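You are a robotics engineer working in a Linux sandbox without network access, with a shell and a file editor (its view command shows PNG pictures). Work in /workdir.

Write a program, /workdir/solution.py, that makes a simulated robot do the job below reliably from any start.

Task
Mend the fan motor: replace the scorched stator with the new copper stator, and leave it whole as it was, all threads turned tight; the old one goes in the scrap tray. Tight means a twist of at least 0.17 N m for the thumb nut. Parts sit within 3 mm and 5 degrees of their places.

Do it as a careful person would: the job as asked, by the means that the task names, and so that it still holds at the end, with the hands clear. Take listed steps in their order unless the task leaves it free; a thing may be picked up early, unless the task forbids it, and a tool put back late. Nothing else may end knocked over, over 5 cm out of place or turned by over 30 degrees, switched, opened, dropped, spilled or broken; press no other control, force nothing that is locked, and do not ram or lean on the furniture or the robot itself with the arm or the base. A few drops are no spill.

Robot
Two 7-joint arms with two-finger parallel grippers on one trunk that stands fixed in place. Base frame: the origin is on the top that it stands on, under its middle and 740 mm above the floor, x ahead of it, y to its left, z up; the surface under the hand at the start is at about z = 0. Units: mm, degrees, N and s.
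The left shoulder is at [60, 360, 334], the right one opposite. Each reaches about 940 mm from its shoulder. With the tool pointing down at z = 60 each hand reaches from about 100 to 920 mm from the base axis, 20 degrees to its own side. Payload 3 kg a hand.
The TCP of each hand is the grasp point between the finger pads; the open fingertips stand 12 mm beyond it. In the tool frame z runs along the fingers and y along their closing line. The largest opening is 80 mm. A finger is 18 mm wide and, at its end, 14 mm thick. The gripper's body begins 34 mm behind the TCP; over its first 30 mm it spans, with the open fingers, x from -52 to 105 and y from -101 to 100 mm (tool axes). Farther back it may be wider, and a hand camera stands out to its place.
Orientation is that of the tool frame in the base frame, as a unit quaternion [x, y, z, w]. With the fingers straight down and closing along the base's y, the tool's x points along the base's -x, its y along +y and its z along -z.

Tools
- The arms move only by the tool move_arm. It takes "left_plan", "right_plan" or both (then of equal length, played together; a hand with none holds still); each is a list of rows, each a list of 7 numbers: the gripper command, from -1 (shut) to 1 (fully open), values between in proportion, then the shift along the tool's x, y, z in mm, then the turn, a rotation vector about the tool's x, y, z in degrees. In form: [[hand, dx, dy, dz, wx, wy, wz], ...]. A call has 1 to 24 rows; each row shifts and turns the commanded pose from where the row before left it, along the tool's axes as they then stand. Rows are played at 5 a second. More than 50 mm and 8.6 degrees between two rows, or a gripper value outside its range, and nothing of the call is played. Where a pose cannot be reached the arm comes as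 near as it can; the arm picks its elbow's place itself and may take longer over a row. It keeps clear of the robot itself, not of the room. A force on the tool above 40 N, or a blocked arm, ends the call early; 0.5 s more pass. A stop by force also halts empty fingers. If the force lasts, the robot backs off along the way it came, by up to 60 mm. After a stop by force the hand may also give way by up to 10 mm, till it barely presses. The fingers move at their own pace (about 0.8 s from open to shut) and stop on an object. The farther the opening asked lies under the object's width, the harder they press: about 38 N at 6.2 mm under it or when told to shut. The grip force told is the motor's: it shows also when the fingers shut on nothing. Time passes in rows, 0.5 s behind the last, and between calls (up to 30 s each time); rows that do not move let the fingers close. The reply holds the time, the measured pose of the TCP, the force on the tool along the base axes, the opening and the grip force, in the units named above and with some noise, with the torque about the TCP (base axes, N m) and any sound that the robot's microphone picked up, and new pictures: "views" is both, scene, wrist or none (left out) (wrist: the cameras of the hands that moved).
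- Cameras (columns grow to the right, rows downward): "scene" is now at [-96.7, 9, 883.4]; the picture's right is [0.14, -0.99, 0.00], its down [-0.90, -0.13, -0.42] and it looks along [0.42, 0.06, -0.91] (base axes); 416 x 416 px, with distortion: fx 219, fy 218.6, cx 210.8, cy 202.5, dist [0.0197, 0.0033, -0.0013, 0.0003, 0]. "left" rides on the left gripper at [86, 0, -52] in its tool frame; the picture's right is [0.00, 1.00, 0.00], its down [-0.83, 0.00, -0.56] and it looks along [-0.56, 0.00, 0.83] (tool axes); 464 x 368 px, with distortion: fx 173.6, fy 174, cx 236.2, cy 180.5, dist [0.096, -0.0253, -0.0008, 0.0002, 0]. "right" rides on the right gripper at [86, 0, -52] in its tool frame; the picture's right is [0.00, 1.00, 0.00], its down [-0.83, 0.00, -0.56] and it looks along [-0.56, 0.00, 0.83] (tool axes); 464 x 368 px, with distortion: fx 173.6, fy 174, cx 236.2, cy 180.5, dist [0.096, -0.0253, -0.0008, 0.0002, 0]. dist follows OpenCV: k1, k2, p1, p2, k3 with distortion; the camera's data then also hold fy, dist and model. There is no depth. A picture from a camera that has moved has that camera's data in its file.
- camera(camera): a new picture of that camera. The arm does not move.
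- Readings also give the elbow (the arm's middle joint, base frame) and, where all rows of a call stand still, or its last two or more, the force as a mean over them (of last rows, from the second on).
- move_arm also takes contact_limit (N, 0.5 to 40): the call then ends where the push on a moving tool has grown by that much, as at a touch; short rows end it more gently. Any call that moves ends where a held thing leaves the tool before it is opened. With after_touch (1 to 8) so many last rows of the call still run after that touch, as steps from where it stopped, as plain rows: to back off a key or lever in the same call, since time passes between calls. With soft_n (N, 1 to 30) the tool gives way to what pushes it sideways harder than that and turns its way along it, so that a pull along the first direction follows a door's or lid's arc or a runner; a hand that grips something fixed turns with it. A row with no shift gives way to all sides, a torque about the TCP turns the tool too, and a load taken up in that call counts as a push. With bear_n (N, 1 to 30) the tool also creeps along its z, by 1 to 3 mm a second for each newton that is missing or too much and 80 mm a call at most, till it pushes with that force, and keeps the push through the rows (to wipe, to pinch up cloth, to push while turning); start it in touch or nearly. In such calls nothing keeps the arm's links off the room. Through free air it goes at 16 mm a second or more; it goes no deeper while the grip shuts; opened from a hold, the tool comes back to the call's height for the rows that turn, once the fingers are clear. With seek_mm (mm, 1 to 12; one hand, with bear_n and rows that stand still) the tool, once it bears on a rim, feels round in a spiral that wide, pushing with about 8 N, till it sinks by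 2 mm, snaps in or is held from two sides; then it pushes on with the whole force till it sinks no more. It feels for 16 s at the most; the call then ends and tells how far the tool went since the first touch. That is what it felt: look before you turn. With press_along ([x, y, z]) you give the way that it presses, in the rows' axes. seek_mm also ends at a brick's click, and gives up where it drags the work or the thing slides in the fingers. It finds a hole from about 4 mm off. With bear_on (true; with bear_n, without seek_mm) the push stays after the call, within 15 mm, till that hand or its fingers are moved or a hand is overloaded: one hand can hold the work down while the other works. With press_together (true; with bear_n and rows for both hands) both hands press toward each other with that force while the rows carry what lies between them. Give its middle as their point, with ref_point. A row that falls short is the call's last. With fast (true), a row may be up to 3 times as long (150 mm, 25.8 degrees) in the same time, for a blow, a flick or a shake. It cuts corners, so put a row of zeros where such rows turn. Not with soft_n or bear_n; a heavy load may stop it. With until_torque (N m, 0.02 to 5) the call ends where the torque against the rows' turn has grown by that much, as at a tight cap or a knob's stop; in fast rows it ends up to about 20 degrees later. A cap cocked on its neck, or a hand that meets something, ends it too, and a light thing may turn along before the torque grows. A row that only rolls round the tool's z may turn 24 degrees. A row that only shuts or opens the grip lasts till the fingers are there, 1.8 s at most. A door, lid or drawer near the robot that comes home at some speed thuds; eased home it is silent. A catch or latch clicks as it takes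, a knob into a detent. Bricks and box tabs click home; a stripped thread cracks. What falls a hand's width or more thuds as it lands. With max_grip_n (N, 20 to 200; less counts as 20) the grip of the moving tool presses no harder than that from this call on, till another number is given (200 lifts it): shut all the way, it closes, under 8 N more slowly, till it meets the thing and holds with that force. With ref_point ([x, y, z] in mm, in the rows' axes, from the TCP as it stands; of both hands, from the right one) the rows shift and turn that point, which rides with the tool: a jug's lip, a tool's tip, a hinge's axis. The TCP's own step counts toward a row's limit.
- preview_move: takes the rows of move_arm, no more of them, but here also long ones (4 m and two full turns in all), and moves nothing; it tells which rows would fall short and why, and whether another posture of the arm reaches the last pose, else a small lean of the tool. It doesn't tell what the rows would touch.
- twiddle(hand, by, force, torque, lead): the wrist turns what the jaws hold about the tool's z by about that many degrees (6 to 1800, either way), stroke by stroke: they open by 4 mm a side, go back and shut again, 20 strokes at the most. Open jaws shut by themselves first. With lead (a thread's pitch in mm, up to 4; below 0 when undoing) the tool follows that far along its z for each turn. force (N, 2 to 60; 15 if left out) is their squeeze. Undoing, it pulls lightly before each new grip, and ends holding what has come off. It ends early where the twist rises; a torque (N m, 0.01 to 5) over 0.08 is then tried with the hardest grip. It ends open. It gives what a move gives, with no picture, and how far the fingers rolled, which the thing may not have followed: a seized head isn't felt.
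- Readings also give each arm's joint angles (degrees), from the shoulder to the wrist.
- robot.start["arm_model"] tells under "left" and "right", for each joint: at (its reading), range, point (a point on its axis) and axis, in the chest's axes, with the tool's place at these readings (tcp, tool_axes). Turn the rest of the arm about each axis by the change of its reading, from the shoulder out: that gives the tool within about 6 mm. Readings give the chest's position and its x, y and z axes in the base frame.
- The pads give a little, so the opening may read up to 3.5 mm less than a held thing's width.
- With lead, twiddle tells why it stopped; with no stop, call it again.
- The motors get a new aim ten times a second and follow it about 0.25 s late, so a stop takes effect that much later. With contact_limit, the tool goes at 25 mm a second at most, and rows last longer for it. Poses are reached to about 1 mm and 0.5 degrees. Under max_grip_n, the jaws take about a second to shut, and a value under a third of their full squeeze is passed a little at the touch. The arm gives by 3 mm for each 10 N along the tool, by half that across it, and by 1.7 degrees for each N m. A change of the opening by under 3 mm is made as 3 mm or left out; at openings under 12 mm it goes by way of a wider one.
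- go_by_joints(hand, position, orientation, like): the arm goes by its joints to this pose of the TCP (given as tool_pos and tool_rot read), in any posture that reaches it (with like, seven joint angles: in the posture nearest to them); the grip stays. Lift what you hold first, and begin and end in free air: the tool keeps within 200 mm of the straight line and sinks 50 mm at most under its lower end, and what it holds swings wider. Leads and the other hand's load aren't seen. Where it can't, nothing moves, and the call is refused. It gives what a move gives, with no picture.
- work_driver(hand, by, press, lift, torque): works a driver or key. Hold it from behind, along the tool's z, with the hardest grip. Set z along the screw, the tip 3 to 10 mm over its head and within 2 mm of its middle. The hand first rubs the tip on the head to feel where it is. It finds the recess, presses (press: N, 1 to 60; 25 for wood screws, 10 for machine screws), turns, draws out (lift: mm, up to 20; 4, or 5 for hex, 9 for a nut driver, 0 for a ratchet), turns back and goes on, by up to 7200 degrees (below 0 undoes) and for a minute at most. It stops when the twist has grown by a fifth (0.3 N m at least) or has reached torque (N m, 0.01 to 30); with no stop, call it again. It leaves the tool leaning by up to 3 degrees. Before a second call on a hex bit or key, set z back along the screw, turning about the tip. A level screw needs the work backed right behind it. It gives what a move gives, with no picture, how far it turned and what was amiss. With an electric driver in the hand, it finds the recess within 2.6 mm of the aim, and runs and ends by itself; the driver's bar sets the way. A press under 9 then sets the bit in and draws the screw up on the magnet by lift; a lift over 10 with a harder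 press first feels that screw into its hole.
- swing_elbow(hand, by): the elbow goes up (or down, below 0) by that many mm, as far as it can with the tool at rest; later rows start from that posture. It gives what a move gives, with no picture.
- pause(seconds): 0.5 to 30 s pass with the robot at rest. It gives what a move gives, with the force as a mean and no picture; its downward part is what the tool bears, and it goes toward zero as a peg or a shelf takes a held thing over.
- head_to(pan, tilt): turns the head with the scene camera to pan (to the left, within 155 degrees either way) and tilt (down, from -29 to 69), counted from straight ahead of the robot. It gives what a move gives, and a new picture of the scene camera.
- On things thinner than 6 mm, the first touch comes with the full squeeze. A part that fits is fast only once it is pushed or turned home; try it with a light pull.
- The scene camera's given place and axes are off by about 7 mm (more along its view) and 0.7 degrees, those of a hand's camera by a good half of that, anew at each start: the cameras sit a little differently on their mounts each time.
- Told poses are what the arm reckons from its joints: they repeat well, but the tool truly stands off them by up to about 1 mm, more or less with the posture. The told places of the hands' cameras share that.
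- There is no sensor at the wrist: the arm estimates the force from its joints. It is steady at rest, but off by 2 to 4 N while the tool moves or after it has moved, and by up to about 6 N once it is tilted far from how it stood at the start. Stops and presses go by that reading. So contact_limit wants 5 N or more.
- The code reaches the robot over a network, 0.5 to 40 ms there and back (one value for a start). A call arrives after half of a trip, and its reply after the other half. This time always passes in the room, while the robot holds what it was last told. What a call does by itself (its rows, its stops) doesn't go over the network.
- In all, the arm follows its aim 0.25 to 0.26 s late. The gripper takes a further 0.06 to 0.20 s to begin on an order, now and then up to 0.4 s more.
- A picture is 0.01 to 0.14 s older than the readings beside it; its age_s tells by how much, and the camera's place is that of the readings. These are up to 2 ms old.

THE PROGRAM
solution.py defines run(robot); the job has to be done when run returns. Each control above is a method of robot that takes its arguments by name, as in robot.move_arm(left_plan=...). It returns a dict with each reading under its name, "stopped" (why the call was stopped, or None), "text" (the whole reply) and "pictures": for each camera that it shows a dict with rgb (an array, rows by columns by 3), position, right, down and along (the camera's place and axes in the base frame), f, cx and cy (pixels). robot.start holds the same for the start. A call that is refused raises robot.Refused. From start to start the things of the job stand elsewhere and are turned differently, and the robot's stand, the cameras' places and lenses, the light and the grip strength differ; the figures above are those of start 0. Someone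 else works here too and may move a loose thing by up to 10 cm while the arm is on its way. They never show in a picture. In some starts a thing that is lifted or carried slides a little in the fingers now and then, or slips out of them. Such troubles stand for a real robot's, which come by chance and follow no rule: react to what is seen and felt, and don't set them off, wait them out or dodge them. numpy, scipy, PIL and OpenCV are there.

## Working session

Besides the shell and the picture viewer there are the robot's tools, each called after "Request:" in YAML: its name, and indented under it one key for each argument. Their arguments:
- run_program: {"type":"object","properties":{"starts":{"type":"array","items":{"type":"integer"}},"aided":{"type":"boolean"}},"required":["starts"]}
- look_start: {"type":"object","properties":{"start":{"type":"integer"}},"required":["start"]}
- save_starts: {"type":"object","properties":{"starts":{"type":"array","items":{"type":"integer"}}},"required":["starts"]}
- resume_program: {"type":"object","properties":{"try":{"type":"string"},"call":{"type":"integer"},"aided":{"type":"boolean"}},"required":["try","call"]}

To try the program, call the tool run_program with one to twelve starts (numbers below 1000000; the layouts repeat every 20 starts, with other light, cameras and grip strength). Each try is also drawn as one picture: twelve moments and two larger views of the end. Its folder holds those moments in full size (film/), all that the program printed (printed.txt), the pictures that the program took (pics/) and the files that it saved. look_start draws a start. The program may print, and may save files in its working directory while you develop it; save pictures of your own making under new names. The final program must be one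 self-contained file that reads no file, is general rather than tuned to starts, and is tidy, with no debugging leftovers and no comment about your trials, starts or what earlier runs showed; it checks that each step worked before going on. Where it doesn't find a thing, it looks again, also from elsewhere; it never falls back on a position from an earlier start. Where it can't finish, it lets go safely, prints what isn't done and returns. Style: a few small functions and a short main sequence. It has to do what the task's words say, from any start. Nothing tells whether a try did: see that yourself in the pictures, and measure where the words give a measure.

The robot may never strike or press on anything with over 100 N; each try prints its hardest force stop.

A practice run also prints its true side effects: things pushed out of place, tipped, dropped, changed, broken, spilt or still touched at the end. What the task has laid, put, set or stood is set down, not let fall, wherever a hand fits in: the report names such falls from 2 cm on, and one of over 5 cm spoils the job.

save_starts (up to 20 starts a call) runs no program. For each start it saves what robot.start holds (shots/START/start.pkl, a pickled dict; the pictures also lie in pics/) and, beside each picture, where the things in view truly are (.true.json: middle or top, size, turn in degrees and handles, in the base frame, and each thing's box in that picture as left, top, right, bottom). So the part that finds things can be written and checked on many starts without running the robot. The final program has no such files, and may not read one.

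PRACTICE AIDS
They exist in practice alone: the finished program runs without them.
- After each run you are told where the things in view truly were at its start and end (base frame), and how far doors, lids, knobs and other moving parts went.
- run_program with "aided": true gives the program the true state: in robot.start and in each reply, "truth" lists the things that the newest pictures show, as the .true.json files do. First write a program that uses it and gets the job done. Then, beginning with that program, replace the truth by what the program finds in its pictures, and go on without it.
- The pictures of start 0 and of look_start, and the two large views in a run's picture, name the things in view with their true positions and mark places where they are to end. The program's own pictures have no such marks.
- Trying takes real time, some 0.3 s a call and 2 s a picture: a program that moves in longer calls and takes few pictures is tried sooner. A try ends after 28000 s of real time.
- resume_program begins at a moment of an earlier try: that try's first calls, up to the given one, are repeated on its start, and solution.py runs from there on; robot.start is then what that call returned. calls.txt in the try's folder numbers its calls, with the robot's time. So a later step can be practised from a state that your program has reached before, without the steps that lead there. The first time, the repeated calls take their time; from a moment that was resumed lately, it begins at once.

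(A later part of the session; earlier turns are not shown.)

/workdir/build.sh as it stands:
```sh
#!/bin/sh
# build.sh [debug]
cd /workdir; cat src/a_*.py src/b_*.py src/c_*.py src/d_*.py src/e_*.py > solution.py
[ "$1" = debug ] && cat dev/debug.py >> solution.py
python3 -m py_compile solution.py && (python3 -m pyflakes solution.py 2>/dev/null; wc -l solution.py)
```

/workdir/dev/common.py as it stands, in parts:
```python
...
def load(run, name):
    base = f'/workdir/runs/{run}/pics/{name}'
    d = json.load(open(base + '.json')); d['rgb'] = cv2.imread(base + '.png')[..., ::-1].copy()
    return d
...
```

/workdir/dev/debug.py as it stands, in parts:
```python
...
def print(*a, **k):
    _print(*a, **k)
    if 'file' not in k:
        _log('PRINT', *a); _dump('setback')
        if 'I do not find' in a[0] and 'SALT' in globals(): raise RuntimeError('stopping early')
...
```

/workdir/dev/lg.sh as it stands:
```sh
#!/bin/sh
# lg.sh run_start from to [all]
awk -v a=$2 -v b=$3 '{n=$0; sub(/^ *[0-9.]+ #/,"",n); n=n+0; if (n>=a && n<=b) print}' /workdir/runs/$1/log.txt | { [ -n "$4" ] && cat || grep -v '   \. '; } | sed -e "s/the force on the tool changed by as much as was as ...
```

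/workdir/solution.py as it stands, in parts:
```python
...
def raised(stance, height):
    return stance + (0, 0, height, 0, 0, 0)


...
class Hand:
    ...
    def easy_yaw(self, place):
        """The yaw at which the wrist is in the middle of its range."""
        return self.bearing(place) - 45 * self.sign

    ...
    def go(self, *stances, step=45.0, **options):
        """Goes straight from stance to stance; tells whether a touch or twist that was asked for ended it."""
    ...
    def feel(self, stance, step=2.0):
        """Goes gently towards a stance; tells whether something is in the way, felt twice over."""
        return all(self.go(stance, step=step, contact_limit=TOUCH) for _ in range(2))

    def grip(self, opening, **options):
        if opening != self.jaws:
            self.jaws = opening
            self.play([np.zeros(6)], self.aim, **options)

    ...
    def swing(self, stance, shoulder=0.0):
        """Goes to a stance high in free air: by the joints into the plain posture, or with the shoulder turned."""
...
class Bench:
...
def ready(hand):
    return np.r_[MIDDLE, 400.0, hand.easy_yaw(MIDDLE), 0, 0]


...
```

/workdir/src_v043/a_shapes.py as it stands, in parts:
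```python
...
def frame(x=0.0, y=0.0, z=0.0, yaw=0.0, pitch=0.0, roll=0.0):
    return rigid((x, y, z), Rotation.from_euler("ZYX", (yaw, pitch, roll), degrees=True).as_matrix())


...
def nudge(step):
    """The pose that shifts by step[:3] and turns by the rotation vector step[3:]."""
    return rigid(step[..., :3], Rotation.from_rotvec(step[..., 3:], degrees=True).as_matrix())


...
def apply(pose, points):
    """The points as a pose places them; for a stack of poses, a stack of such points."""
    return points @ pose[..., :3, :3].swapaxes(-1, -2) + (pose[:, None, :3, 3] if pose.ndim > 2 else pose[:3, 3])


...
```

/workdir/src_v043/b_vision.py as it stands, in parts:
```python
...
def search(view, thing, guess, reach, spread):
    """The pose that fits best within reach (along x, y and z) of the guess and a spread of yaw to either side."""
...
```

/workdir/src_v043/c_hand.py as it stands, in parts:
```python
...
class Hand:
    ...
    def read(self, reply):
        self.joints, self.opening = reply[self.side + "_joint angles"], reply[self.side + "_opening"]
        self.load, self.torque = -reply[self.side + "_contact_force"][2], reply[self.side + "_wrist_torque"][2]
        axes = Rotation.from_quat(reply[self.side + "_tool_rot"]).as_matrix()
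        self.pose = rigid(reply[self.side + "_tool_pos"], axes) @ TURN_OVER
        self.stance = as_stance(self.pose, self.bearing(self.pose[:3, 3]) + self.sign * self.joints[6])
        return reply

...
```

```bash
cd /workdir && cp solution.py good_044.py && tail -2 runs/044_start117/calls.txt && cat > dev/probe.py <<'E'


def run(robot):
    bench = Bench(robot)
    hand = bench.hands[SIDE]
    hand.swing(ready(hand))
    hand.grip(34.0)
    for x, y in NUTS:
        at = np.r_[x, y, 110.2, hand.easy_yaw((x, y)), 0, 0]
        hand.go(raised(at, 60))
        hand.feel(at, step=4.0)
        base = []
        for k in range(4):
            hand.go(hand.aim + (0, 0, 0, 1.5, 0, 0))
            base.append(hand.torque)
        hand.grip(0, max_grip_n=200)
        seen = []
        for k in range(24):
            hand.go(hand.aim + (0, 0, 0, 1.5, 0, 0))
            seen.append(round(hand.torque - np.mean(base), 2))
        print('open', base, 'opening', hand.opening, 'undoing', [float(s) for s in seen])
        hand.grip(34.0)
        hand.go(raised(hand.aim, 60))
E
(cat good_044.py; echo "SIDE=0; NUTS=[(358,49),(276,-2)]"; cat dev/probe.py) > solution.py
```

```text
576 924.4 s move_arm
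577 927.7 s go_by_joints
```

Request:
resume_program:
  try: "044_start117"
  call: 577
  aided: true

```text
start 117: the program ran to its end; ended at 989 s after 68 calls; force stops 0; side effects: none; picture: runs/045_start117/film.png
truly, at the start (base frame, mm): motor base middle [317.0, 25.0, 52.0], turned -149.0 degrees; copper stator middle [161.0, -117.0, 20.0], turned -32.0 degrees; bearing bracket middle [317.0, 25.0, 82.0], turned -149.0 degrees; thumb nut middle [358.0, 50.0, 101.0], turned -149.0 degrees; thumb nut middle [276.0, 0.0, 101.0], turned -149.0 degrees; scorched stator middle [317.0, 25.0, 47.0], turned -149.0 degrees; scrap top [290.0, -170.0, 4.0], turned -90.0 degrees; fan motor leaflet middle [588.0, 162.0, 133.0], turned -97.0 degrees; rotor block middle [360.0, 270.0, 10.0], turned -90.0 degrees; primary coil middle [340.0, -405.0, 14.0], turned -90.0 degrees; scrap tray middle [290.0, -170.0, 11.0], turned -90.0 degrees
truly, at the end (base frame, mm): motor base middle [316.0, 24.0, 52.0], turned -147.0 degrees; copper stator middle [316.0, 23.0, 47.0], turned -57.0 degrees; rotor middle [316.0, 23.0, 71.0], turned -148.0 degrees; bearing bracket middle [316.0, 23.0, 82.0], turned -147.0 degrees; thumb nut middle [356.0, 50.0, 101.0], turned 70.0 degrees; thumb nut middle [276.0, -2.0, 101.0], turned 33.0 degrees; scorched stator middle [292.0, -170.0, 24.0], turned -15.0 degrees; scrap top [290.0, -170.0, 4.0], turned -90.0 degrees; scrap tray middle [290.0, -170.0, 11.0], turned -90.0 degrees; rotor block middle [360.0, 270.0, 10.0], turned -90.0 degrees; fan motor leaflet middle [588.0, 162.0, 133.0], turned -97.0 degrees; primary coil middle [250.0, -405.0, 14.0], turned -90.0 degrees; primary coil middle [340.0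, -405.0, 14.0], turned -90.0 degrees
open [0.07, 0.02, 0.01, 0.08] opening 21.7 undoing [-0.12, -0.08, -0.12, -0.12, -0.16, -0.12, -0.0, 0.08, -0.1, -0.28, -0.3, -0.52, -0.34, -0.57, -0.34, -0.5, -0.38, -0.38, -0.39, -0.44, -0.24, -0.22, -0.24, -0.15]
open [0.12, 0.14, 0.15, 0.14] opening 21.6 undoing [-0.4, -0.4, -0.25, -0.38, -0.24, -0.2, -0.17, -0.19, -0.09, -0.17, -0.12, -0.08, -0.15, -0.11, -0.08, -0.03, -0.03, 0.02, -0.04, -0.04, 0.0, -0.08, -0.19, -0.3]
```

```bash
cd /workdir && grep -il 'crack' runs/0[34]*/log.txt | wc -l; grep -oh "sound[^]']*" runs/04*/log.txt | sort | uniq -c | sort -rn | head -5; ./build.sh debug
```

```text
0
1818 solution.py
```

Request:
run_program:
  starts: [116,121,92,93,94,95,96,97,98,73,74,75]
  aided: true

```text
start 116: the program ran to its end; ended at 1028 s after 611 calls; force stops 1, the hardest at 40 N; side effects: none; picture: runs/046_start116/film.png
truly, at the start (base frame, mm): motor base middle [372.0, 55.0, 52.0], turned -39.0 degrees; copper stator middle [136.0, 179.0, 20.0], turned 169.0 degrees; rotor middle [372.0, 55.0, 71.0], turned -39.0 degrees; bearing bracket middle [372.0, 55.0, 82.0], turned -39.0 degrees; thumb nut middle [409.0, 25.0, 101.0], turned -39.0 degrees; scorched stator middle [372.0, 55.0, 47.0], turned -39.0 degrees; scrap top [186.0, 35.0, 4.0], turned 144.0 degrees; fan motor leaflet middle [602.0, 175.0, 133.0], turned -85.0 degrees; rotor block middle [360.0, 270.0, 10.0], turned -90.0 degrees
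truly, at the end (base frame, mm): motor base middle [373.0, 60.0, 52.0], turned -39.0 degrees; copper stator middle [373.0, 59.0, 47.0], turned -129.0 degrees; rotor middle [373.0, 59.0, 71.0], turned -33.0 degrees; bearing bracket middle [374.0, 59.0, 82.0], turned -39.0 degrees; thumb nut middle [335.0, 90.0, 101.0], turned -99.0 degrees; thumb nut middle [410.0, 29.0, 101.0], turned -97.0 degrees; scorched stator middle [187.0, 35.0, 24.0], turned -35.0 degrees; scrap top [186.0, 35.0, 4.0], turned 144.0 degrees
Trying again: the thumb nut slipped out of the fingers.

start 121: the program ran to its end; ended at 1022 s after 611 calls; force stops 1, the hardest at 40 N; side effects: none; picture: runs/046_start121/film.png
truly, at the start (base frame, mm): motor base middle [325.0, -93.0, 52.0], turned -94.0 degrees; copper stator middle [164.0, -1.0, 20.0], turned 153.0 degrees; bearing bracket middle [325.0, -93.0, 82.0], turned -94.0 degrees; scorched stator middle [325.0, -93.0, 47.0], turned -94.0 degrees; scrap top [170.0, -135.0, 4.0], turned -50.0 degrees; fan motor leaflet middle [562.0, 2.0, 133.0], turned -88.0 degrees; iron yoke middle [380.0, -540.0, 12.0], turned -90.0 degrees; fibre spacer middle [292.0, -498.0, 20.0], turned -90.0 degrees; primary coil middle [290.0, -405.0, 14.0], turned -90.0 degrees; fibre spacer middle [292.0, -582.0, 20.0], turned -90.0 degrees; transformer leaflet middle [569.0, -750.0, 133.0], turned -90.0 degrees; spacer board middle [250.0, -540.0, 9.0], turned -90.0 degrees
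truly, at the end (base frame, mm): motor base middle [322.0, -92.0, 52.0], turned -94.0 degrees; copper stator middle [323.0, -91.0, 47.0], turned 86.0 degrees; rotor middle [322.0, -92.0, 71.0], turned -94.0 degrees; bearing bracket middle [323.0, -92.0, 82.0], turned -95.0 degrees; thumb nut middle [326.0, -44.0, 101.0], turned 59.0 degrees; thumb nut middle [319.0, -140.0, 101.0], turned -74.0 degrees; scorched stator middle [170.0, -134.0, 24.0], turned -124.0 degrees; scrap top [170.0, -135.0, 4.0], turned -50.0 degrees
Trying again: the bracket slipped out of the fingers.

start 92: the program ran to its end; ended at 839 s after 522 calls; force stops 1, the hardest at 40 N; side effects: none; picture: runs/046_start92/film.png
truly, at the start (base frame, mm): motor base middle [357.0, 27.0, 52.0], turned -81.0 degrees; copper stator middle [137.0, 230.0, 20.0], turned -144.0 degrees; rotor middle [357.0, 27.0, 71.0], turned -81.0 degrees; bearing bracket middle [357.0, 27.0, 82.0], turned -81.0 degrees; thumb nut middle [364.0, -20.0, 101.0], turned -81.0 degrees; scorched stator middle [357.0, 27.0, 47.0], turned -81.0 degrees; scrap top [290.0, -170.0, 4.0], turned -90.0 degrees; fan motor leaflet middle [614.0, 145.0, 133.0], turned -92.0 degrees; rotor block middle [360.0, 270.0, 10.0], turned -90.0 degrees; scrap tray middle [290.0, -170.0, 11.0], turned -90.0 degrees; primary coil middle [340.0, -405.0, 14.0], turned -90.0 degrees; fibre spacer middle [342.0, -498.0, 20.0], turned -90.0 degrees
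truly, at the end (base frame, mm): motor base middle [360.0, 29.0, 52.0], turned -81.0 degrees; copper stator middle [360.0, 29.0, 47.0], turned -171.0 degrees; rotor middle [360.0, 29.0, 71.0], turned -81.0 degrees; bearing bracket middle [360.0, 29.0, 82.0], turned -82.0 degrees; thumb nut middle [352.0, 76.0, 101.0], turned 164.0 degrees; thumb nut middle [367.0, -19.0, 101.0], turned 147.0 degrees; scorched stator middle [292.0, -170.0, 24.0], turned -45.0 degrees; scrap top [290.0, -170.0, 4.0], turned -90.0 degrees

start 93: the program ran to its end; ended at 1043 s after 593 calls; force stops 0; side effects: none; picture: runs/046_start93/film.png
truly, at the start (base frame, mm): motor base middle [247.0, 114.0, 52.0], turned -148.0 degrees; copper stator middle [142.0, -125.0, 20.0], turned -147.0 degrees; bearing bracket middle [247.0, 114.0, 82.0], turned -148.0 degrees; thumb nut middle [287.0, 140.0, 101.0], turned -148.0 degrees; thumb nut middle [206.0, 89.0, 101.0], turned -148.0 degrees; scorched stator middle [247.0, 114.0, 47.0], turned -148.0 degrees; scrap top [296.0, -106.0, 4.0], turned 174.0 degrees; fan motor leaflet middle [570.0, 83.0, 133.0], turned -78.0 degrees; rotor block middle [360.0, 270.0, 10.0], turned -90.0 degrees; scrap tray middle [296.0, -106.0, 11.0], turned 174.0 degrees
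truly, at the end (base frame, mm): motor base middle [248.0, 112.0, 52.0], turned -148.0 degrees; copper stator middle [248.0, 112.0, 47.0], turned 32.0 degrees; rotor middle [248.0, 111.0, 71.0], turned -148.0 degrees; bearing bracket middle [248.0, 111.0, 82.0], turned -148.0 degrees; thumb nut middle [289.0, 137.0, 101.0], turned 63.0 degrees; thumb nut middle [207.0, 87.0, 101.0], turned 19.0 degrees; scorched stator middle [295.0, -107.0, 24.0], turned -141.0 degrees; scrap top [296.0, -106.0, 4.0], turned 174.0 degrees
Trying again: the new stator is not where it was.

start 94: the program ran to its end; ended at 1013 s after 625 calls; force stops 0; side effects: none; picture: runs/046_start94/film.png
truly, at the start (base frame, mm): motor base middle [154.0, 110.0, 52.0], turned -64.0 degrees; copper stator middle [295.0, -182.0, 20.0], turned 55.0 degrees; bearing bracket middle [154.0, 110.0, 82.0], turned -64.0 degrees; thumb nut middle [134.0, 153.0, 101.0], turned -64.0 degrees; thumb nut middle [175.0, 67.0, 101.0], turned -64.0 degrees; scorched stator middle [154.0, 110.0, 47.0], turned -64.0 degrees; scrap top [149.0, -122.0, 4.0], turned -115.0 degrees; fan motor leaflet middle [554.0, 96.0, 133.0], turned -89.0 degrees; rotor block middle [360.0, 170.0, 10.0], turned -90.0 degrees
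truly, at the end (base frame, mm): motor base middle [154.0, 110.0, 52.0], turned -64.0 degrees; copper stator middle [154.0, 110.0, 47.0], turned 26.0 degrees; rotor middle [154.0, 110.0, 71.0], turned -62.0 degrees; bearing bracket middle [154.0, 110.0, 82.0], turned -64.0 degrees; thumb nut middle [132.0, 153.0, 101.0], turned -83.0 degrees; thumb nut middle [175.0, 67.0, 101.0], turned -129.0 degrees; scorched stator middle [149.0, -122.0, 24.0], turned -70.0 degrees; scrap top [149.0, -122.0, 4.0], turned -115.0 degrees
Trying again: the bracket slipped out of the fingers.

start 95: the program ran to its end; ended at 1164 s after 644 calls; force stops 0; side effects: none; picture: runs/046_start95/film.png
truly, at the start (base frame, mm): motor base middle [200.0, 91.0, 52.0], turned -140.0 degrees; copper stator middle [416.0, 62.0, 20.0], turned 101.0 degrees; bearing bracket middle [200.0, 91.0, 82.0], turned -140.0 degrees; thumb nut middle [237.0, 122.0, 101.0], turned -140.0 degrees; thumb nut middle [163.0, 60.0, 101.0], turned -140.0 degrees; scorched stator middle [200.0, 91.0, 47.0], turned -140.0 degrees; scrap top [283.0, -85.0, 4.0], turned 21.0 degrees; fan motor leaflet middle [582.0, 53.0, 133.0], turned -95.0 degrees; rotor block middle [360.0, 170.0, 10.0], turned -90.0 degrees; scrap tray middle [283.0, -85.0, 11.0], turned 21.0 degrees
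truly, at the end (base frame, mm): motor base middle [203.0, 90.0, 52.0], turned -141.0 degrees; copper stator middle [203.0, 90.0, 47.0], turned 39.0 degrees; rotor middle [202.0, 90.0, 71.0], turned -141.0 degrees; bearing bracket middle [202.0, 90.0, 82.0], turned -141.0 degrees; thumb nut middle [240.0, 120.0, 101.0], turned 157.0 degrees; thumb nut middle [165.0, 60.0, 101.0], turned 85.0 degrees; scorched stator middle [282.0, -85.0, 24.0], turned -144.0 degrees; scrap top [283.0, -85.0, 4.0], turned 20.0 degrees
Trying again: the new stator slipped out of the fingers.
Trying again: the thumb nut is not where it was.
Trying again: the thumb nut slipped out of the fingers.

start 96: the program ran to its end; ended at 1061 s after 641 calls; force stops 0; side effects: none; picture: runs/046_start96/film.png
truly, at the start (base frame, mm): motor base middle [372.0, 55.0, 52.0], turned -39.0 degrees; copper stator middle [136.0, 179.0, 20.0], turned 169.0 degrees; bearing bracket middle [372.0, 55.0, 82.0], turned -39.0 degrees; thumb nut middle [409.0, 25.0, 101.0], turned -39.0 degrees; scorched stator middle [372.0, 55.0, 47.0], turned -39.0 degrees; scrap top [186.0, 35.0, 4.0], turned 144.0 degrees; fan motor leaflet middle [602.0, 175.0, 133.0], turned -85.0 degrees; rotor block middle [360.0, 270.0, 10.0], turned -90.0 degrees
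truly, at the end (base frame, mm): motor base middle [371.0, 54.0, 52.0], turned -40.0 degrees; copper stator middle [371.0, 53.0, 47.0], turned -130.0 degrees; rotor middle [371.0, 53.0, 71.0], turned -41.0 degrees; bearing bracket middle [372.0, 53.0, 82.0], turned -39.0 degrees; thumb nut middle [334.0, 84.0, 101.0], turned -149.0 degrees; thumb nut middle [408.0, 23.0, 101.0], turned -107.0 degrees; scorched stator middle [187.0, 34.0, 24.0], turned -35.0 degrees; scrap top [186.0, 35.0, 4.0], turned 144.0 degrees
Trying again: the thumb nut slipped out of the fingers.
Trying again: the rotor slipped out of the fingers.

start 97: the program ran to its end; ended at 912 s after 561 calls; force stops 0; side effects: none; picture: runs/046_start97/film.png
truly, at the start (base frame, mm): motor base middle [317.0, 25.0, 52.0], turned -149.0 degrees; copper stator middle [161.0, -117.0, 20.0], turned -32.0 degrees; bearing bracket middle [317.0, 25.0, 82.0], turned -149.0 degrees; scorched stator middle [317.0, 25.0, 47.0], turned -149.0 degrees; scrap top [290.0, -170.0, 4.0], turned -90.0 degrees; fan motor leaflet middle [588.0, 162.0, 133.0], turned -97.0 degrees; rotor block middle [360.0, 270.0, 10.0], turned -90.0 degrees; primary coil middle [340.0, -405.0, 14.0], turned -90.0 degrees; scrap tray middle [290.0, -170.0, 11.0], turned -90.0 degrees; iron yoke middle [430.0, -540.0, 12.0], turned -90.0 degrees
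truly, at the end (base frame, mm): motor base middle [317.0, 25.0, 52.0], turned -151.0 degrees; copper stator middle [318.0, 26.0, 47.0], turned -61.0 degrees; rotor middle [317.0, 25.0, 71.0], turned -151.0 degrees; bearing bracket middle [317.0, 26.0, 82.0], turned -151.0 degrees; thumb nut middle [359.0, 48.0, 101.0], turned -2.0 degrees; thumb nut middle [276.0, 1.0, 101.0], turned -155.0 degrees; scorched stator middle [291.0, -169.0, 24.0], turned 180.0 degrees; scrap top [290.0, -170.0, 4.0], turned -90.0 degrees

start 98: the program ran to its end; ended at 931 s after 510 calls; force stops 0; side effects: mo block was pushed out of place; picture: runs/046_start98/film.png
truly, at the start (base frame, mm): motor base middle [229.0, 136.0, 52.0], turned -65.0 degrees; copper stator middle [417.0, 77.0, 20.0], turned -39.0 degrees; bearing bracket middle [229.0, 136.0, 82.0], turned -65.0 degrees; thumb nut middle [209.0, 179.0, 101.0], turned -65.0 degrees; thumb nut middle [249.0, 92.0, 101.0], turned -65.0 degrees; scorched stator middle [229.0, 136.0, 47.0], turned -65.0 degrees; scrap top [290.0, -70.0, 4.0], turned -90.0 degrees; fan motor leaflet middle [603.0, 250.0, 133.0], turned -95.0 degrees; rotor block middle [360.0, 370.0, 10.0], turned -90.0 degrees; scrap tray middle [290.0, -70.0, 11.0], turned -90.0 degrees
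truly, at the end (base frame, mm): motor base middle [229.0, 136.0, 52.0], turned -65.0 degrees; copper stator middle [229.0, 137.0, 47.0], turned 24.0 degrees; rotor middle [229.0, 140.0, 81.0], turned -174.0 degrees; thrust collar middle [230.0, 129.0, 81.0], turned -174.0 degrees; bearing bracket middle [393.0, 67.0, 25.0], turned -45.0 degrees; thumb nut middle [376.0, 168.0, 7.0], turned 98.0 degrees; thumb nut middle [344.0, 237.0, 7.0], turned 126.0 degrees; scorched stator middle [290.0, -68.0, 24.0], turned -30.0 degrees; scrap top [290.0, -70.0, 4.0], turned -90.0 degrees
Trying again: the bracket does not go into its place.
Trying again: the bracket does not go into its place.
Trying again: the bracket does not go into its place.
Giving up: the bracket does not go into its place. Not done: fit the bracket; screw a thumb nut on tight; screw a thumb nut on tight; put the motor back in its place.

start 73: the program ran to its end; ended at 970 s after 608 calls; force stops 0; side effects: none; picture: runs/046_start73/film.png
truly, at the start (base frame, mm): motor base middle [247.0, 114.0, 52.0], turned -148.0 degrees; copper stator middle [142.0, -125.0, 20.0], turned -147.0 degrees; bearing bracket middle [247.0, 114.0, 82.0], turned -148.0 degrees; thumb nut middle [287.0, 140.0, 101.0], turned -148.0 degrees; thumb nut middle [206.0, 89.0, 101.0], turned -148.0 degrees; scorched stator middle [247.0, 114.0, 47.0], turned -148.0 degrees; scrap top [296.0, -106.0, 4.0], turned 174.0 degrees; fan motor leaflet middle [570.0, 83.0, 133.0], turned -78.0 degrees; rotor block middle [360.0, 270.0, 10.0], turned -90.0 degrees; scrap tray middle [296.0, -106.0, 11.0], turned 174.0 degrees
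truly, at the end (base frame, mm): motor base middle [251.0, 113.0, 52.0], turned -150.0 degrees; copper stator middle [251.0, 114.0, 47.0], turned -150.0 degrees; rotor middle [250.0, 113.0, 71.0], turned -150.0 degrees; bearing bracket middle [251.0, 113.0, 82.0], turned -150.0 degrees; thumb nut middle [292.0, 137.0, 101.0], turned -170.0 degrees; thumb nut middle [209.0, 89.0, 101.0], turned 81.0 degrees; scorched stator middle [295.0, -107.0, 24.0], turned -142.0 degrees; scrap top [296.0, -106.0, 4.0], turned 174.0 degrees

start 74: the program ran to its end; ended at 1048 s after 617 calls; force stops 0; side effects: none; picture: runs/046_start74/film.png
truly, at the start (base frame, mm): motor base middle [154.0, 110.0, 52.0], turned -64.0 degrees; copper stator middle [295.0, -182.0, 20.0], turned 55.0 degrees; bearing bracket middle [154.0, 110.0, 82.0], turned -64.0 degrees; thumb nut middle [134.0, 153.0, 101.0], turned -64.0 degrees; thumb nut middle [175.0, 67.0, 101.0], turned -64.0 degrees; scorched stator middle [154.0, 110.0, 47.0], turned -64.0 degrees; scrap top [149.0, -122.0, 4.0], turned -115.0 degrees; fan motor leaflet middle [554.0, 96.0, 133.0], turned -89.0 degrees; rotor block middle [360.0, 170.0, 10.0], turned -90.0 degrees
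truly, at the end (base frame, mm): motor base middle [152.0, 111.0, 52.0], turned -64.0 degrees; copper stator middle [152.0, 111.0, 47.0], turned 26.0 degrees; rotor middle [152.0, 110.0, 71.0], turned -64.0 degrees; bearing bracket middle [152.0, 110.0, 82.0], turned -64.0 degrees; thumb nut middle [131.0, 154.0, 101.0], turned 43.0 degrees; thumb nut middle [174.0, 68.0, 101.0], turned 127.0 degrees; scorched stator middle [148.0, -122.0, 24.0], turned -70.0 degrees; scrap top [149.0, -122.0, 4.0], turned -115.0 degrees
Trying again: the thumb nut is not where it was.

start 75: the program ran to its end; ended at 811 s after 517 calls; force stops 0; side effects: none; picture: runs/046_start75/film.png
truly, at the start (base frame, mm): motor base middle [200.0, 91.0, 52.0], turned -140.0 degrees; copper stator middle [416.0, 62.0, 20.0], turned 101.0 degrees; bearing bracket middle [200.0, 91.0, 82.0], turned -140.0 degrees; thumb nut middle [237.0, 122.0, 101.0], turned -140.0 degrees; thumb nut middle [163.0, 60.0, 101.0], turned -140.0 degrees; scorched stator middle [200.0, 91.0, 47.0], turned -140.0 degrees; scrap top [283.0, -85.0, 4.0], turned 21.0 degrees; fan motor leaflet middle [582.0, 53.0, 133.0], turned -95.0 degrees; rotor block middle [360.0, 170.0, 10.0], turned -90.0 degrees; scrap tray middle [283.0, -85.0, 11.0], turned 21.0 degrees
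truly, at the end (base frame, mm): motor base middle [200.0, 91.0, 52.0], turned -140.0 degrees; copper stator middle [200.0, 92.0, 47.0], turned 130.0 degrees; rotor middle [200.0, 91.0, 71.0], turned -140.0 degrees; bearing bracket middle [200.0, 92.0, 82.0], turned -140.0 degrees; thumb nut middle [237.0, 122.0, 101.0], turned -93.0 degrees; thumb nut middle [163.0, 60.0, 101.0], turned 158.0 degrees; scorched stator middle [282.0, -85.0, 24.0], turned -144.0 degrees; scrap top [283.0, -85.0, 4.0], turned 20.0 degrees
```

```bash
cd /workdir && grep -v '   \. ' runs/046_start98/log.txt | sed -n '/STEP stow/,$p' | sed -e 's/  */ /g' -e 's/, / /g' | cut -c1-150 | grep -v 'spot motor True\|spot new\|spot scorched\|scrap' | head -60
```

```text
 322.7 #188 STEP stow ['bracket'] cpu 16
 336.7 #199 inhand bracket fit 0.43 seen [ 0.2 0.5 -35.8 -0.1 -0.4 -0. ] kept [ 0. 0. -35.6 0. 0. 0. ] err [-0.4 1.7 0.1] yaw -0.1 tilt 0
 347.3 #206 inhand bracket fit 0.68 seen [ -0.1 0.3 -35.6 -0.1 -0.1 0. ] kept [ 0. 0. -35.6 0. 0. 0. ] err [-1. 1.8 0.3] yaw -0.0 tilt 0
 352.1 #209 lower True [ 0.5 0.2 0.9 -0. -0.1 0.1]
 354.9 #212 spot bracket True [0.81] [452.8 -64.8 1.4 119.8] err [-1.2 0.2 0.7] yaw -0.2 tilt 0
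 354.9 #212 STEP install ['rotor' 'rotor block' 2.0 0] cpu 18
 370.0 #223 inhand rotor fit 0.37 seen [ -1.6 0.3 -84.5 0. 0.7 0. ] kept [ -0.7 0. -85.1 0. 0. 0. ] err [-1. 0.8 0.4] yaw 0.0 tilt 0
 379.1 #228 spot rotor block True [0.92] [358.9 370.4 0.8 -90.1] err [-1.1 0.4 0.8] yaw -0.1 tilt 0
 379.9 #229 inhand rotor fit 0.57 seen [ -0.8 0.3 -84.7 0. 0.1 0.1] kept [ -0.7 0. -85.1 0. 0. 0. ] err [-0. 0.7 0.8] yaw 0.0 tilt 0
 387.1 #232 lower True [-0.1 0.6 -0.2 0.2 0.1 -0.2]
 389.9 #235 spot rotor block True [0.64] [359. 370.3 0.3 -89.8] err [-1. 0.3 0.3] yaw 0.2 tilt 0
 405.2 #246 inhand scorched stator fit 0.44 seen [ 10.5 0.6 -29.3 0.1 0.6 0. ] kept [ 10.7 0. -27.2 0. 0. 0. ] err [-0.4 2.1 1.2] yaw 0.1 tilt 0
 414.4 #252 inhand scorched stator fit 0.79 seen [ 8.6 0.1 -30.9 0. 4.1 0. ] kept [ 10.7 0. -27.2 0. 0. 0. ] err [-2.6 1.4 3. ] yaw -0.3 tilt 3
 419.2 #255 lower True [ 0.2 0.2 2.7 0.2 -0.1 -0.2]
 422.1 #258 STEP install ['new stator' 'motor' 27.0 180] cpu 20
 436.8 #269 inhand new stator fit 0.74 seen [ 10.6 0.4 -26.5 0. 0.3 0.1] kept [ 10.6 0. -26.7 0. 0. 0. ] err [-0.3 0.1 -0.6] yaw -0.1 tilt 0
 445.7 #276 inhand new stator fit 0.82 seen [ 10.4 0.2 -26.3 -0. 0.8 0. ] kept [ 10.6 0. -26.7 0. 0. 0. ] err [-1. 0.3 -1. ] yaw 0.2 tilt 0
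 453.3 #279 lower True [ 0.5 0.6 -0.8 0.1 0. -0.2]
 456.0 #282 STEP install ['rotor' 'motor' 18.0 0] cpu 21
 464.1 #287 spot rotor block True [0.65] [358.9 370.2 0.2 -89.8] err [-1.1 0.2 0.2] yaw 0.2 tilt 0
 467.9 #290 spot rotor block True [0.72] [358.7 370.5 0.7 -89.8] err [-1.3 0.5 0.7] yaw 0.2 tilt 0
 470.6 #293 inhand rotor fit 0.60 seen [ -0.5 0.1 -85.4 0. 0.8 0. ] kept [ 0.7 0. -85.6 0. 0. 0. ] err [-1.2 1.8 0.7] yaw 0.0 tilt 0
 479.1 #299 inhand rotor fit 0.27 seen [ 6.6 -0.1 -97.5 0. -3.6 -0. ] kept [ 0.7 0. -85.6 0. 0. 0. ] err [ 4.1 -11.1 24.4] yaw 0.0 tilt 16
 493.1 #304 lower True [ 13.5 -32.2 -2.4 -1.5 -1.3 -0.9]
 496.4 #307 STEP fit_collar [] cpu 23
 496.4 #307 STEP install ['bracket' 'motor' 58.8 180] cpu 23
 504.8 #312 spot bracket True [0.81] [452.4 -64.8 1.1 120. ] err [-1.6 0.2 0.4] yaw -0.0 tilt 0
 508.6 #315 spot bracket True [0.78] [452. -64.4 1.1 119.9] err [-2. 0.6 0.4] yaw -0.1 tilt 0
 511.8 #318 inhand bracket fit 0.75 seen [ -0.2 0.5 -34.9 -0.1 0. 0. ] kept [ -0. 0. -35. 0. 0. 0.] err [-0.8 0.8 0.4] yaw 0.1 tilt 0
 522.6 #326 inhand bracket fit 0.65 seen [ 0.1 0.5 -35.1 -0.1 -0.2 0. ] kept [ -0. 0. -35. 0. 0. 0.] err [-0.6 0.5 0.8] yaw 0.5 tilt 0
 548.0 #332 lower False [ 3.1 4.7 32.2 0.1 -1.6 -0.2]
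 555.8 #339 inhand bracket fit 0.37 seen [ 1.3 0.1 -35.6 -0.1 -2.1 -0. ] kept [ -0. 0. -35. 0. 0. 0.] err [-0.3 -0.8 0.3] yaw 0.4 tilt 8
 581.3 #345 lower False [-1.4 0.2 31.8 0.5 -0.2 -0. ]
 583.2 #347 PRINT Trying again: the bracket does not go into its place.
 588.4 #350 inhand bracket fit 0.32 seen [ 1.1 0.1 -41.9 -0. -1.7 -0. ] kept [ -0. 0. -35. 0. 0. 0.] err [ 0.7 -0.7 0.2] yaw -0.4 tilt 10
 593.0 #353 lower True [ 0.5 -0.3 5. 0.1 0.1 -0. ]
 595.9 #356 spot bracket True [0.77] [390.1 69.6 1.2 135.1] err [-0.9 0.6 0.5] yaw 0.1 tilt 0
 615.3 #364 spot bracket True [0.79] [390.2 69.7 1.1 135. ] err [-0.8 0.7 0.4] yaw 0.0 tilt 0
 619.1 #367 spot bracket True [0.75] [389.6 69.7 1.3 135.1] err [-1.4 0.7 0.6] yaw 0.1 tilt 0
 622.3 #370 inhand bracket fit 0.74 seen [ -0.9 0.3 -35. 0. 0.7 0. ] kept [ -0.8 0. -35.2 0. 0. 0. ] err [-0.2 0.7 0.7] yaw -0.0 tilt 0
 630.9 #377 inhand bracket fit 0.62 seen [ -1.1 0.3 -34.9 -0.1 0.9 -0. ] kept [ -0.8 0. -35.2 0. 0. 0. ] err [-0.4 0.3 0.4] yaw -0.3 tilt 0
 656.4 #383 lower False [-0.8 -4.3 32.2 0.8 -2.4 -0.6]
 663.5 #389 inhand bracket fit 0.43 seen [ 1. 0. -35.3 -0. -2.9 -0. ] kept [ -0.8 0. -35.2 0. 0. 0. ] err [ 0.4 -0.8 0.2] yaw -0.3 tilt 7
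 689.0 #395 lower False [-0.7 -5.1 31.2 0.8 -0.8 0.2]
 690.8 #397 PRINT Trying again: the bracket does not go into its place.
 696.8 #401 inhand bracket fit 0.61 seen [ 4.3 -0.1 -34.1 0.1 -8.4 -0.1] kept [ 1.1 -0.3 -35.5 -0. -3.6 -0. ] err [ 0.7 -0.6 0.1] yaw 0.0 tilt 7
 701.5 #404 lower True [ 0. 0. 1.6 -0.1 -0. 0.2]
 704.2 #407 spot bracket True [0.8] [390.6 68.6 1.2 135.4] err [-0.4 0.6 0.5] yaw 0.4 tilt 0
 723.9 #415 spot bracket True [0.77] [390.4 68.4 0.9 135.4] err [-0.6 0.4 0.2] yaw 0.4 tilt 0
 727.8 #418 spot bracket True [0.75] [390. 68.6 1.2 135.4] err [-1. 0.6 0.5] yaw 0.4 tilt 0
 730.9 #421 inhand bracket fit 0.75 seen [ -0.1 0.8 -35.5 -0.1 0.3 0. ] kept [ 0.3 0. -35.6 0. 0. 0. ] err [-0.7 0.9 0.5] yaw 0.6 tilt 0
 741.5 #428 inhand bracket fit 0.63 seen [ 0.1 0.5 -35.8 -0.1 0.3 0. ] kept [ 0.3 0. -35.6 0. 0. 0. ] err [-0.6 0.9 0.2] yaw 0.6 tilt 0
 766.8 #434 lower False [ 1.1 -1.8 32.3 1. -1.3 -0.5]
 773.7 #440 inhand bracket fit 0.37 seen [ 1.9 0. -36.2 -0. -2.4 -0. ] kept [ 0.3 0. -35.6 0. 0. 0. ] err [-0.1 -0.7 0.2] yaw -0.1 tilt 9
 799.5 #446 lower False [-3.8 1.1 30.9 -0.2 0.2 0.2]
 801.3 #448 PRINT Trying again: the bracket does not go into its place.
 806.6 #451 inhand bracket fit 0.31 seen [ 3.5 -0.6 -37.9 -0. -4.9 -0.1] kept [ 2.2 -0.7 -36.2 0.1 -2.7 -0. ] err [ 0.3 -0.1 -0.4] yaw 0.1 tilt 11
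 811.2 #454 lower True [-0.1 0.3 4.9 0.1 0.4 0.1]
 814.0 #457 spot bracket True [0.76] [390. 69. 1. 135.] err [-1. -0. 0.3] yaw -0.0 tilt 0
 833.4 #465 spot bracket True [0.77] [390. 69.1 1.1 135. ] err [-1.1 0.1 0.4] yaw -0.0 tilt 0
```

```bash
cd /workdir && W=200 dev/lg.sh 046_start98 288 307 all; python3 - <<'E'
from PIL import Image
import glob,json
fs=sorted(glob.glob('/workdir/runs/046_start98/pics/*_right.json'))
for f in fs:
    j=json.load(open(f))
    t=j.get('time_s')
    if t and 466<t<500: print(f[-14:],t)
print(list(j))
E
```

```text
 464.9 #288 r move 1 [358.8 370.0 123.1 120.0 -0.1 0.1] o 29.9 F [-0.7 -0.8 0.4] Tz 0.02 q [63 61 8 52 -7 65 -49] 
 467.2 #289 r move 9 cl [358.7 369.6 88.2 120.0 -0.1 0.1] o 29.9 F [0.2 -1.4 0.7] Tz 0.08 q [63 64 8 52 -8 63 -49] 
 467.9 #290 r move 1 pic [358.6 369.5 87.9 120.0 -0.1 0.1] o 29.9 F [0.4 -1.3 0.6] Tz 0.08 q [63 64 8 52 -8 63 -49] 
 467.9 #290 spot rotor block True [0.72] [358.7 370.5 0.7 -89.8] err [-1.3 0.5 0.7] yaw 0.2 tilt 0
 468.7 #291 r move 1 [359.5 369.8 88.2 120.3 0.3 -0.0] o 29.9 F [-1.0 -0.6 0.3] Tz 0.03 q [63 65 7 51 -8 63 -49] 
 469.9 #292 r move 1 grip [359.2 370.3 88.3 120.3 0.2 0.1] o 7.6 F [-1.7 -0.3 0.1] Tz 0.0 q [63 65 8 51 -8 63 -49] 
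 470.6 #293 r move 1 pic [359.2 370.3 88.3 120.3 0.2 0.1] o 7.6 F [-1.6 -0.2 0.0] Tz 0.01 q [63 65 8 51 -8 63 -49] 
 470.6 #293 inhand rotor fit 0.60 seen [ -0.5 0.1 -85.4 0. 0.8 0. ] kept [ 0.7 0. -85.6 0. 0. 0. ] err [-1.2 1.8 0.7] yaw 0.0 tilt 0
 471.6 #294 r move 2 [359.3 370.1 98.3 120.3 0.2 0.1] o 7.6 F [-0.4 -0.7 -3.5] Tz -0.05 q [63 64 8 51 -8 64 -49] 
 472.7 #295 r move 3 [359.1 370.0 117.2 120.3 0.2 0.1] o 6.8 F [-0.3 -0.6 -2.5] Tz -0.05 q [63 62 8 52 -8 65 -49] 
 477.6 #297 r move 21 [213.3 167.4 202.0 114.8 0.3 0.2] o 6.8 F [-0.7 0.3 -0.8] Tz -0.07 q [62 10 11 126 -3 44 -38] 
 478.3 #298 r move 1 pic [213.5 167.5 202.0 114.8 0.3 0.2] o 6.8 F [-0.7 0.4 -0.9] Tz -0.07 q [62 10 11 126 -3 44 -38] 
 478.3 #298 spot motor True [0.69] [228.1 135.8 0.5 -65.6] err [-0.9 -0.2 0.5] yaw -0.6 tilt 0
 479.1 #299 r move 1 pic [213.4 167.5 202.0 114.8 0.3 0.2] o 6.8 F [-0.7 0.5 -0.9] Tz -0.07 q [62 10 11 126 -3 44 -38] 
 479.1 #299 inhand rotor fit 0.27 seen [ 6.6 -0.1 -97.5 0. -3.6 -0. ] kept [ 0.7 0. -85.6 0. 0. 0. ] err [ 4.1 -11.1 24.4] yaw 0.0 tilt 16
 481.1 #300 r move 7 [230.2 132.7 167.0 114.1 0.1 0.1] o 6.8 F [4.0 -8.5 10.9] Tz 0.12 q [59 10 11 132 -3 37 -40] 
 485.8 #301 r move 24 cl [231.0 132.1 128.0 114.0 0.2 0.1] o 6.8 F [3.5 -7.3 4.5] Tz -0.02 q [59 15 10 133 -5 32 -39] ["stopped in row 21: TOUCH
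 487.0 #302 r move 15 cl [231.9 130.8 128.2 114.0 0.3 0.2] o 6.8 F [1.7 -8.5 4.9] Tz 0.23 q [59 15 10 133 -5 32 -39] ["stopped in row 3: TOUCH
 492.1 #303 r move 4 {'bear_n': 10 'seek_mm': 4} [241.9 102.9 101.8 112.7 -1.3 -0.9] o 6.8 F [-0.5 -0.7 2.7] Tz 0.08 q [57 15 10 139 -5 24 -40] ['the right tool went since the first touch: [10.1 -28.0
 493.1 #304 r move 2 cl [241.9 102.9 101.8 112.9 -1.3 -0.9] o 6.8 F [-1.1 -2.4 6.9] Tz 0.1 q [57 15 10 139 -6 24 -40] 
 493.1 #304 lower True [ 13.5 -32.2 -2.4 -1.5 -1.3 -0.9]
 494.4 #305 r move 1 [241.9 102.8 101.7 112.7 -1.3 -0.9] o 20.2 F [-0.2 -0.6 1.5] Tz 0.03 q [57 15 10 139 -6 24 -40] 
 495.7 #306 r move 4 [241.5 103.2 144.8 112.7 -1.3 -0.9] o 20.2 F [0.7 -1.8 1.5] Tz -0.07 q [56 9 11 139 -3 30 -41] 
 496.4 #307 r move 1 pic [241.5 103.2 144.5 112.7 -1.3 -0.9] o 20.2 F [0.8 -1.7 1.6] Tz -0.07 q [56 9 11 139 -3 30 -41] 
 496.4 #307 spot motor True [0.55] [227.4 137.1 0.5 -65.5] err [-1.6 1.1 0.5] yaw -0.5 tilt 0
 496.4 #307 STEP fit_collar [] cpu 23
 496.4 #307 STEP install ['bracket' 'motor' 58.8 180] cpu 23
['position', 'right', 'down', 'along', 'f', 'cx', 'cy', 'fy', 'dist', 'model', 'age_s']
```

```bash
cd /workdir && grep -c 'does not go into' runs/03[3-9]*/log.txt runs/04*/log.txt | grep -v ':0'; echo; grep -c 'lower False' runs/03[3-9]*/log.txt runs/04*/log.txt | grep -v ':0'; cat dev/off.py | head -30; cat > dev/t71.py <<'E'
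exec(open('/workdir/dev/off.py').read())
import json,re,glob
from PIL import Image
def pic(path):
    j=json.load(open(path[:-4]+'.json')); j={k:(np.array(v) if isinstance(v,list) else v) for k,v in j.items()}; j['rgb']=np.array(Image.open(path).convert('RGB')); return j
nums=lambda s: np.array([float(x) for x in re.findall(r'-?\d+\.?\d*(?:e-?\d+)?',s)])
def inhands(run):
    L=open(run+'/log.txt').read().split('\n'); mounts={}; cams={}
    for side in ('left','right'):
        fs=sorted(f for f in glob.glob(run+'/pics/*_%s.json'%side)); cams[side]=[(f,np.array(json.load(open(f))['position'])) for f in fs]
    used={'left':0,'right':0}
    for i,l in enumerate(L):
        m=re.search(r' mount (\w+) (.*)',l)
        if m: mounts[m.group(1)]=nudge(nums(m.group(2)))
        if "'views': 'wrist'" in l:
            side='right' if ' . r ' in l else 'left'; st=nums(re.search(r'\} \[(.*?)\]',l).group(1)); o=float(re.search(r' o (\S+)',l).group(1))
            eye=apply(frame(*st),np.array([-86,0,52.]))
            while norm(cams[side][used[side]][1]-eye)>1.5: used[side]+=1
            f=cams[side][used[side]][0]; used[side]+=1; last=(side,st,o,f[:-5]+'.png')
        m=re.search(r'#(\d+) inhand (.*?) fit (\S+) seen \[(.*?)\] kept \[(.*?)\] (?:err \[(.*?)\] yaw \S+ tilt (\S+))?',l)
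        if m: yield dict(run=run[-11:],n=int(m.group(1)),name=m.group(2),fit=float(m.group(3)),seen=nums(m.group(4)),kept=nums(m.group(5)),err=m.group(6) and nums(m.group(6)),tilt=m.group(7) and float(m.group(7)),side=last[0],st=last[1],o=last[2],png=last[3],mount=mounts[last[0]],first='grip' in L[i-2] or 'contact_limit' in L[i-2])
if __name__=='__main__':
    R=[r for r in inhands('/workdir/runs/046_start98') if r['n'] in (293,299)]
    a=[Image.open(r['png']).convert('RGB').crop((132,100,332,330)).resize((600,690),Image.BICUBIC) for r in R]
    o=Image.new('RGB',(1200,690)); o.paste(a[0],(0,0)); o.paste(a[1],(600,0)); o.save('/workdir/dev/o.png')
E
python3 dev/t71.py
```

```text
runs/033_start2/log.txt:4
runs/046_start98/log.txt:4

runs/033_start2/log.txt:10
runs/036_start28/log.txt:1
runs/039_start99/log.txt:1
runs/046_start98/log.txt:8
import pickle, sys, time
for f in ('a_shapes', 'b_vision', 'c_hand', 'd_bench', 'e_job'): exec(compile(open(f'/workdir/src/{f}.py').read(), f, 'exec'))
np.set_printoptions(suppress=True, precision=1, linewidth=200)
class Fake:
    class Refused(Exception): pass
    def __init__(s, n): s.start = pickle.load(open(f'/workdir/shots/{n}/start.pkl', 'rb'))
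    def preview_move(s, **k): return {'text': ''}
def from_truth(n):
    import json
    t = {t['name']: t for t in json.load(open(f'/workdir/shots/{n}/pics/000_scene.true.json'))['things'] if 'centre' in t}
    b = Bench(Fake(n))
    for th, name in ((b.motor, 'motor base'), (b.block, 'rotor block'), (b.new, 'copper stator'), (b.tray, 'scrap tray')):
        th.local = frame(*t[name]['centre'][:2], 0, t[name]['yaw']) if name in t else frame(300, -600)
    b.leaflet.local = frame(900, 0); b.pan = -45
    return b
def restore(path):
    d = pickle.load(open(path if path.startswith('/') else '/workdir/runs/' + path, 'rb')); b = Bench(Fake(0))
    b.hands.sort(key=lambda h: h.side != d['hands'][0][0]); every = b.things + b.hands
    for t, (name, host, local, lost) in zip(b.things, d['things']): t.rest_on(None if host is None else every[host], local); t.lost = lost
    b.clutter, b.pan = d['clutter'], d['pan']
    for h, (side, aim, pose, opening, jaws, mount, barred, hold) in zip(b.hands, d['hands']):
        h.aim = h.stance = aim; h.pose, h.opening, h.jaws, h.mount, h.barred, h.hold = pose, opening, jaws, mount, barred, hold and Grip(*hold)
    return b, d
def views_of(b, d):
    out = []
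    for pic, mount, (pose, opening) in d['views']:
        v = View(pic, mount); v.free[PALM_ROW:] = 0; v.hide(fingers(opening), pose, 1); v.account_for(b.standing(), b.things[d['part']]); out.append(v)
    return out
```

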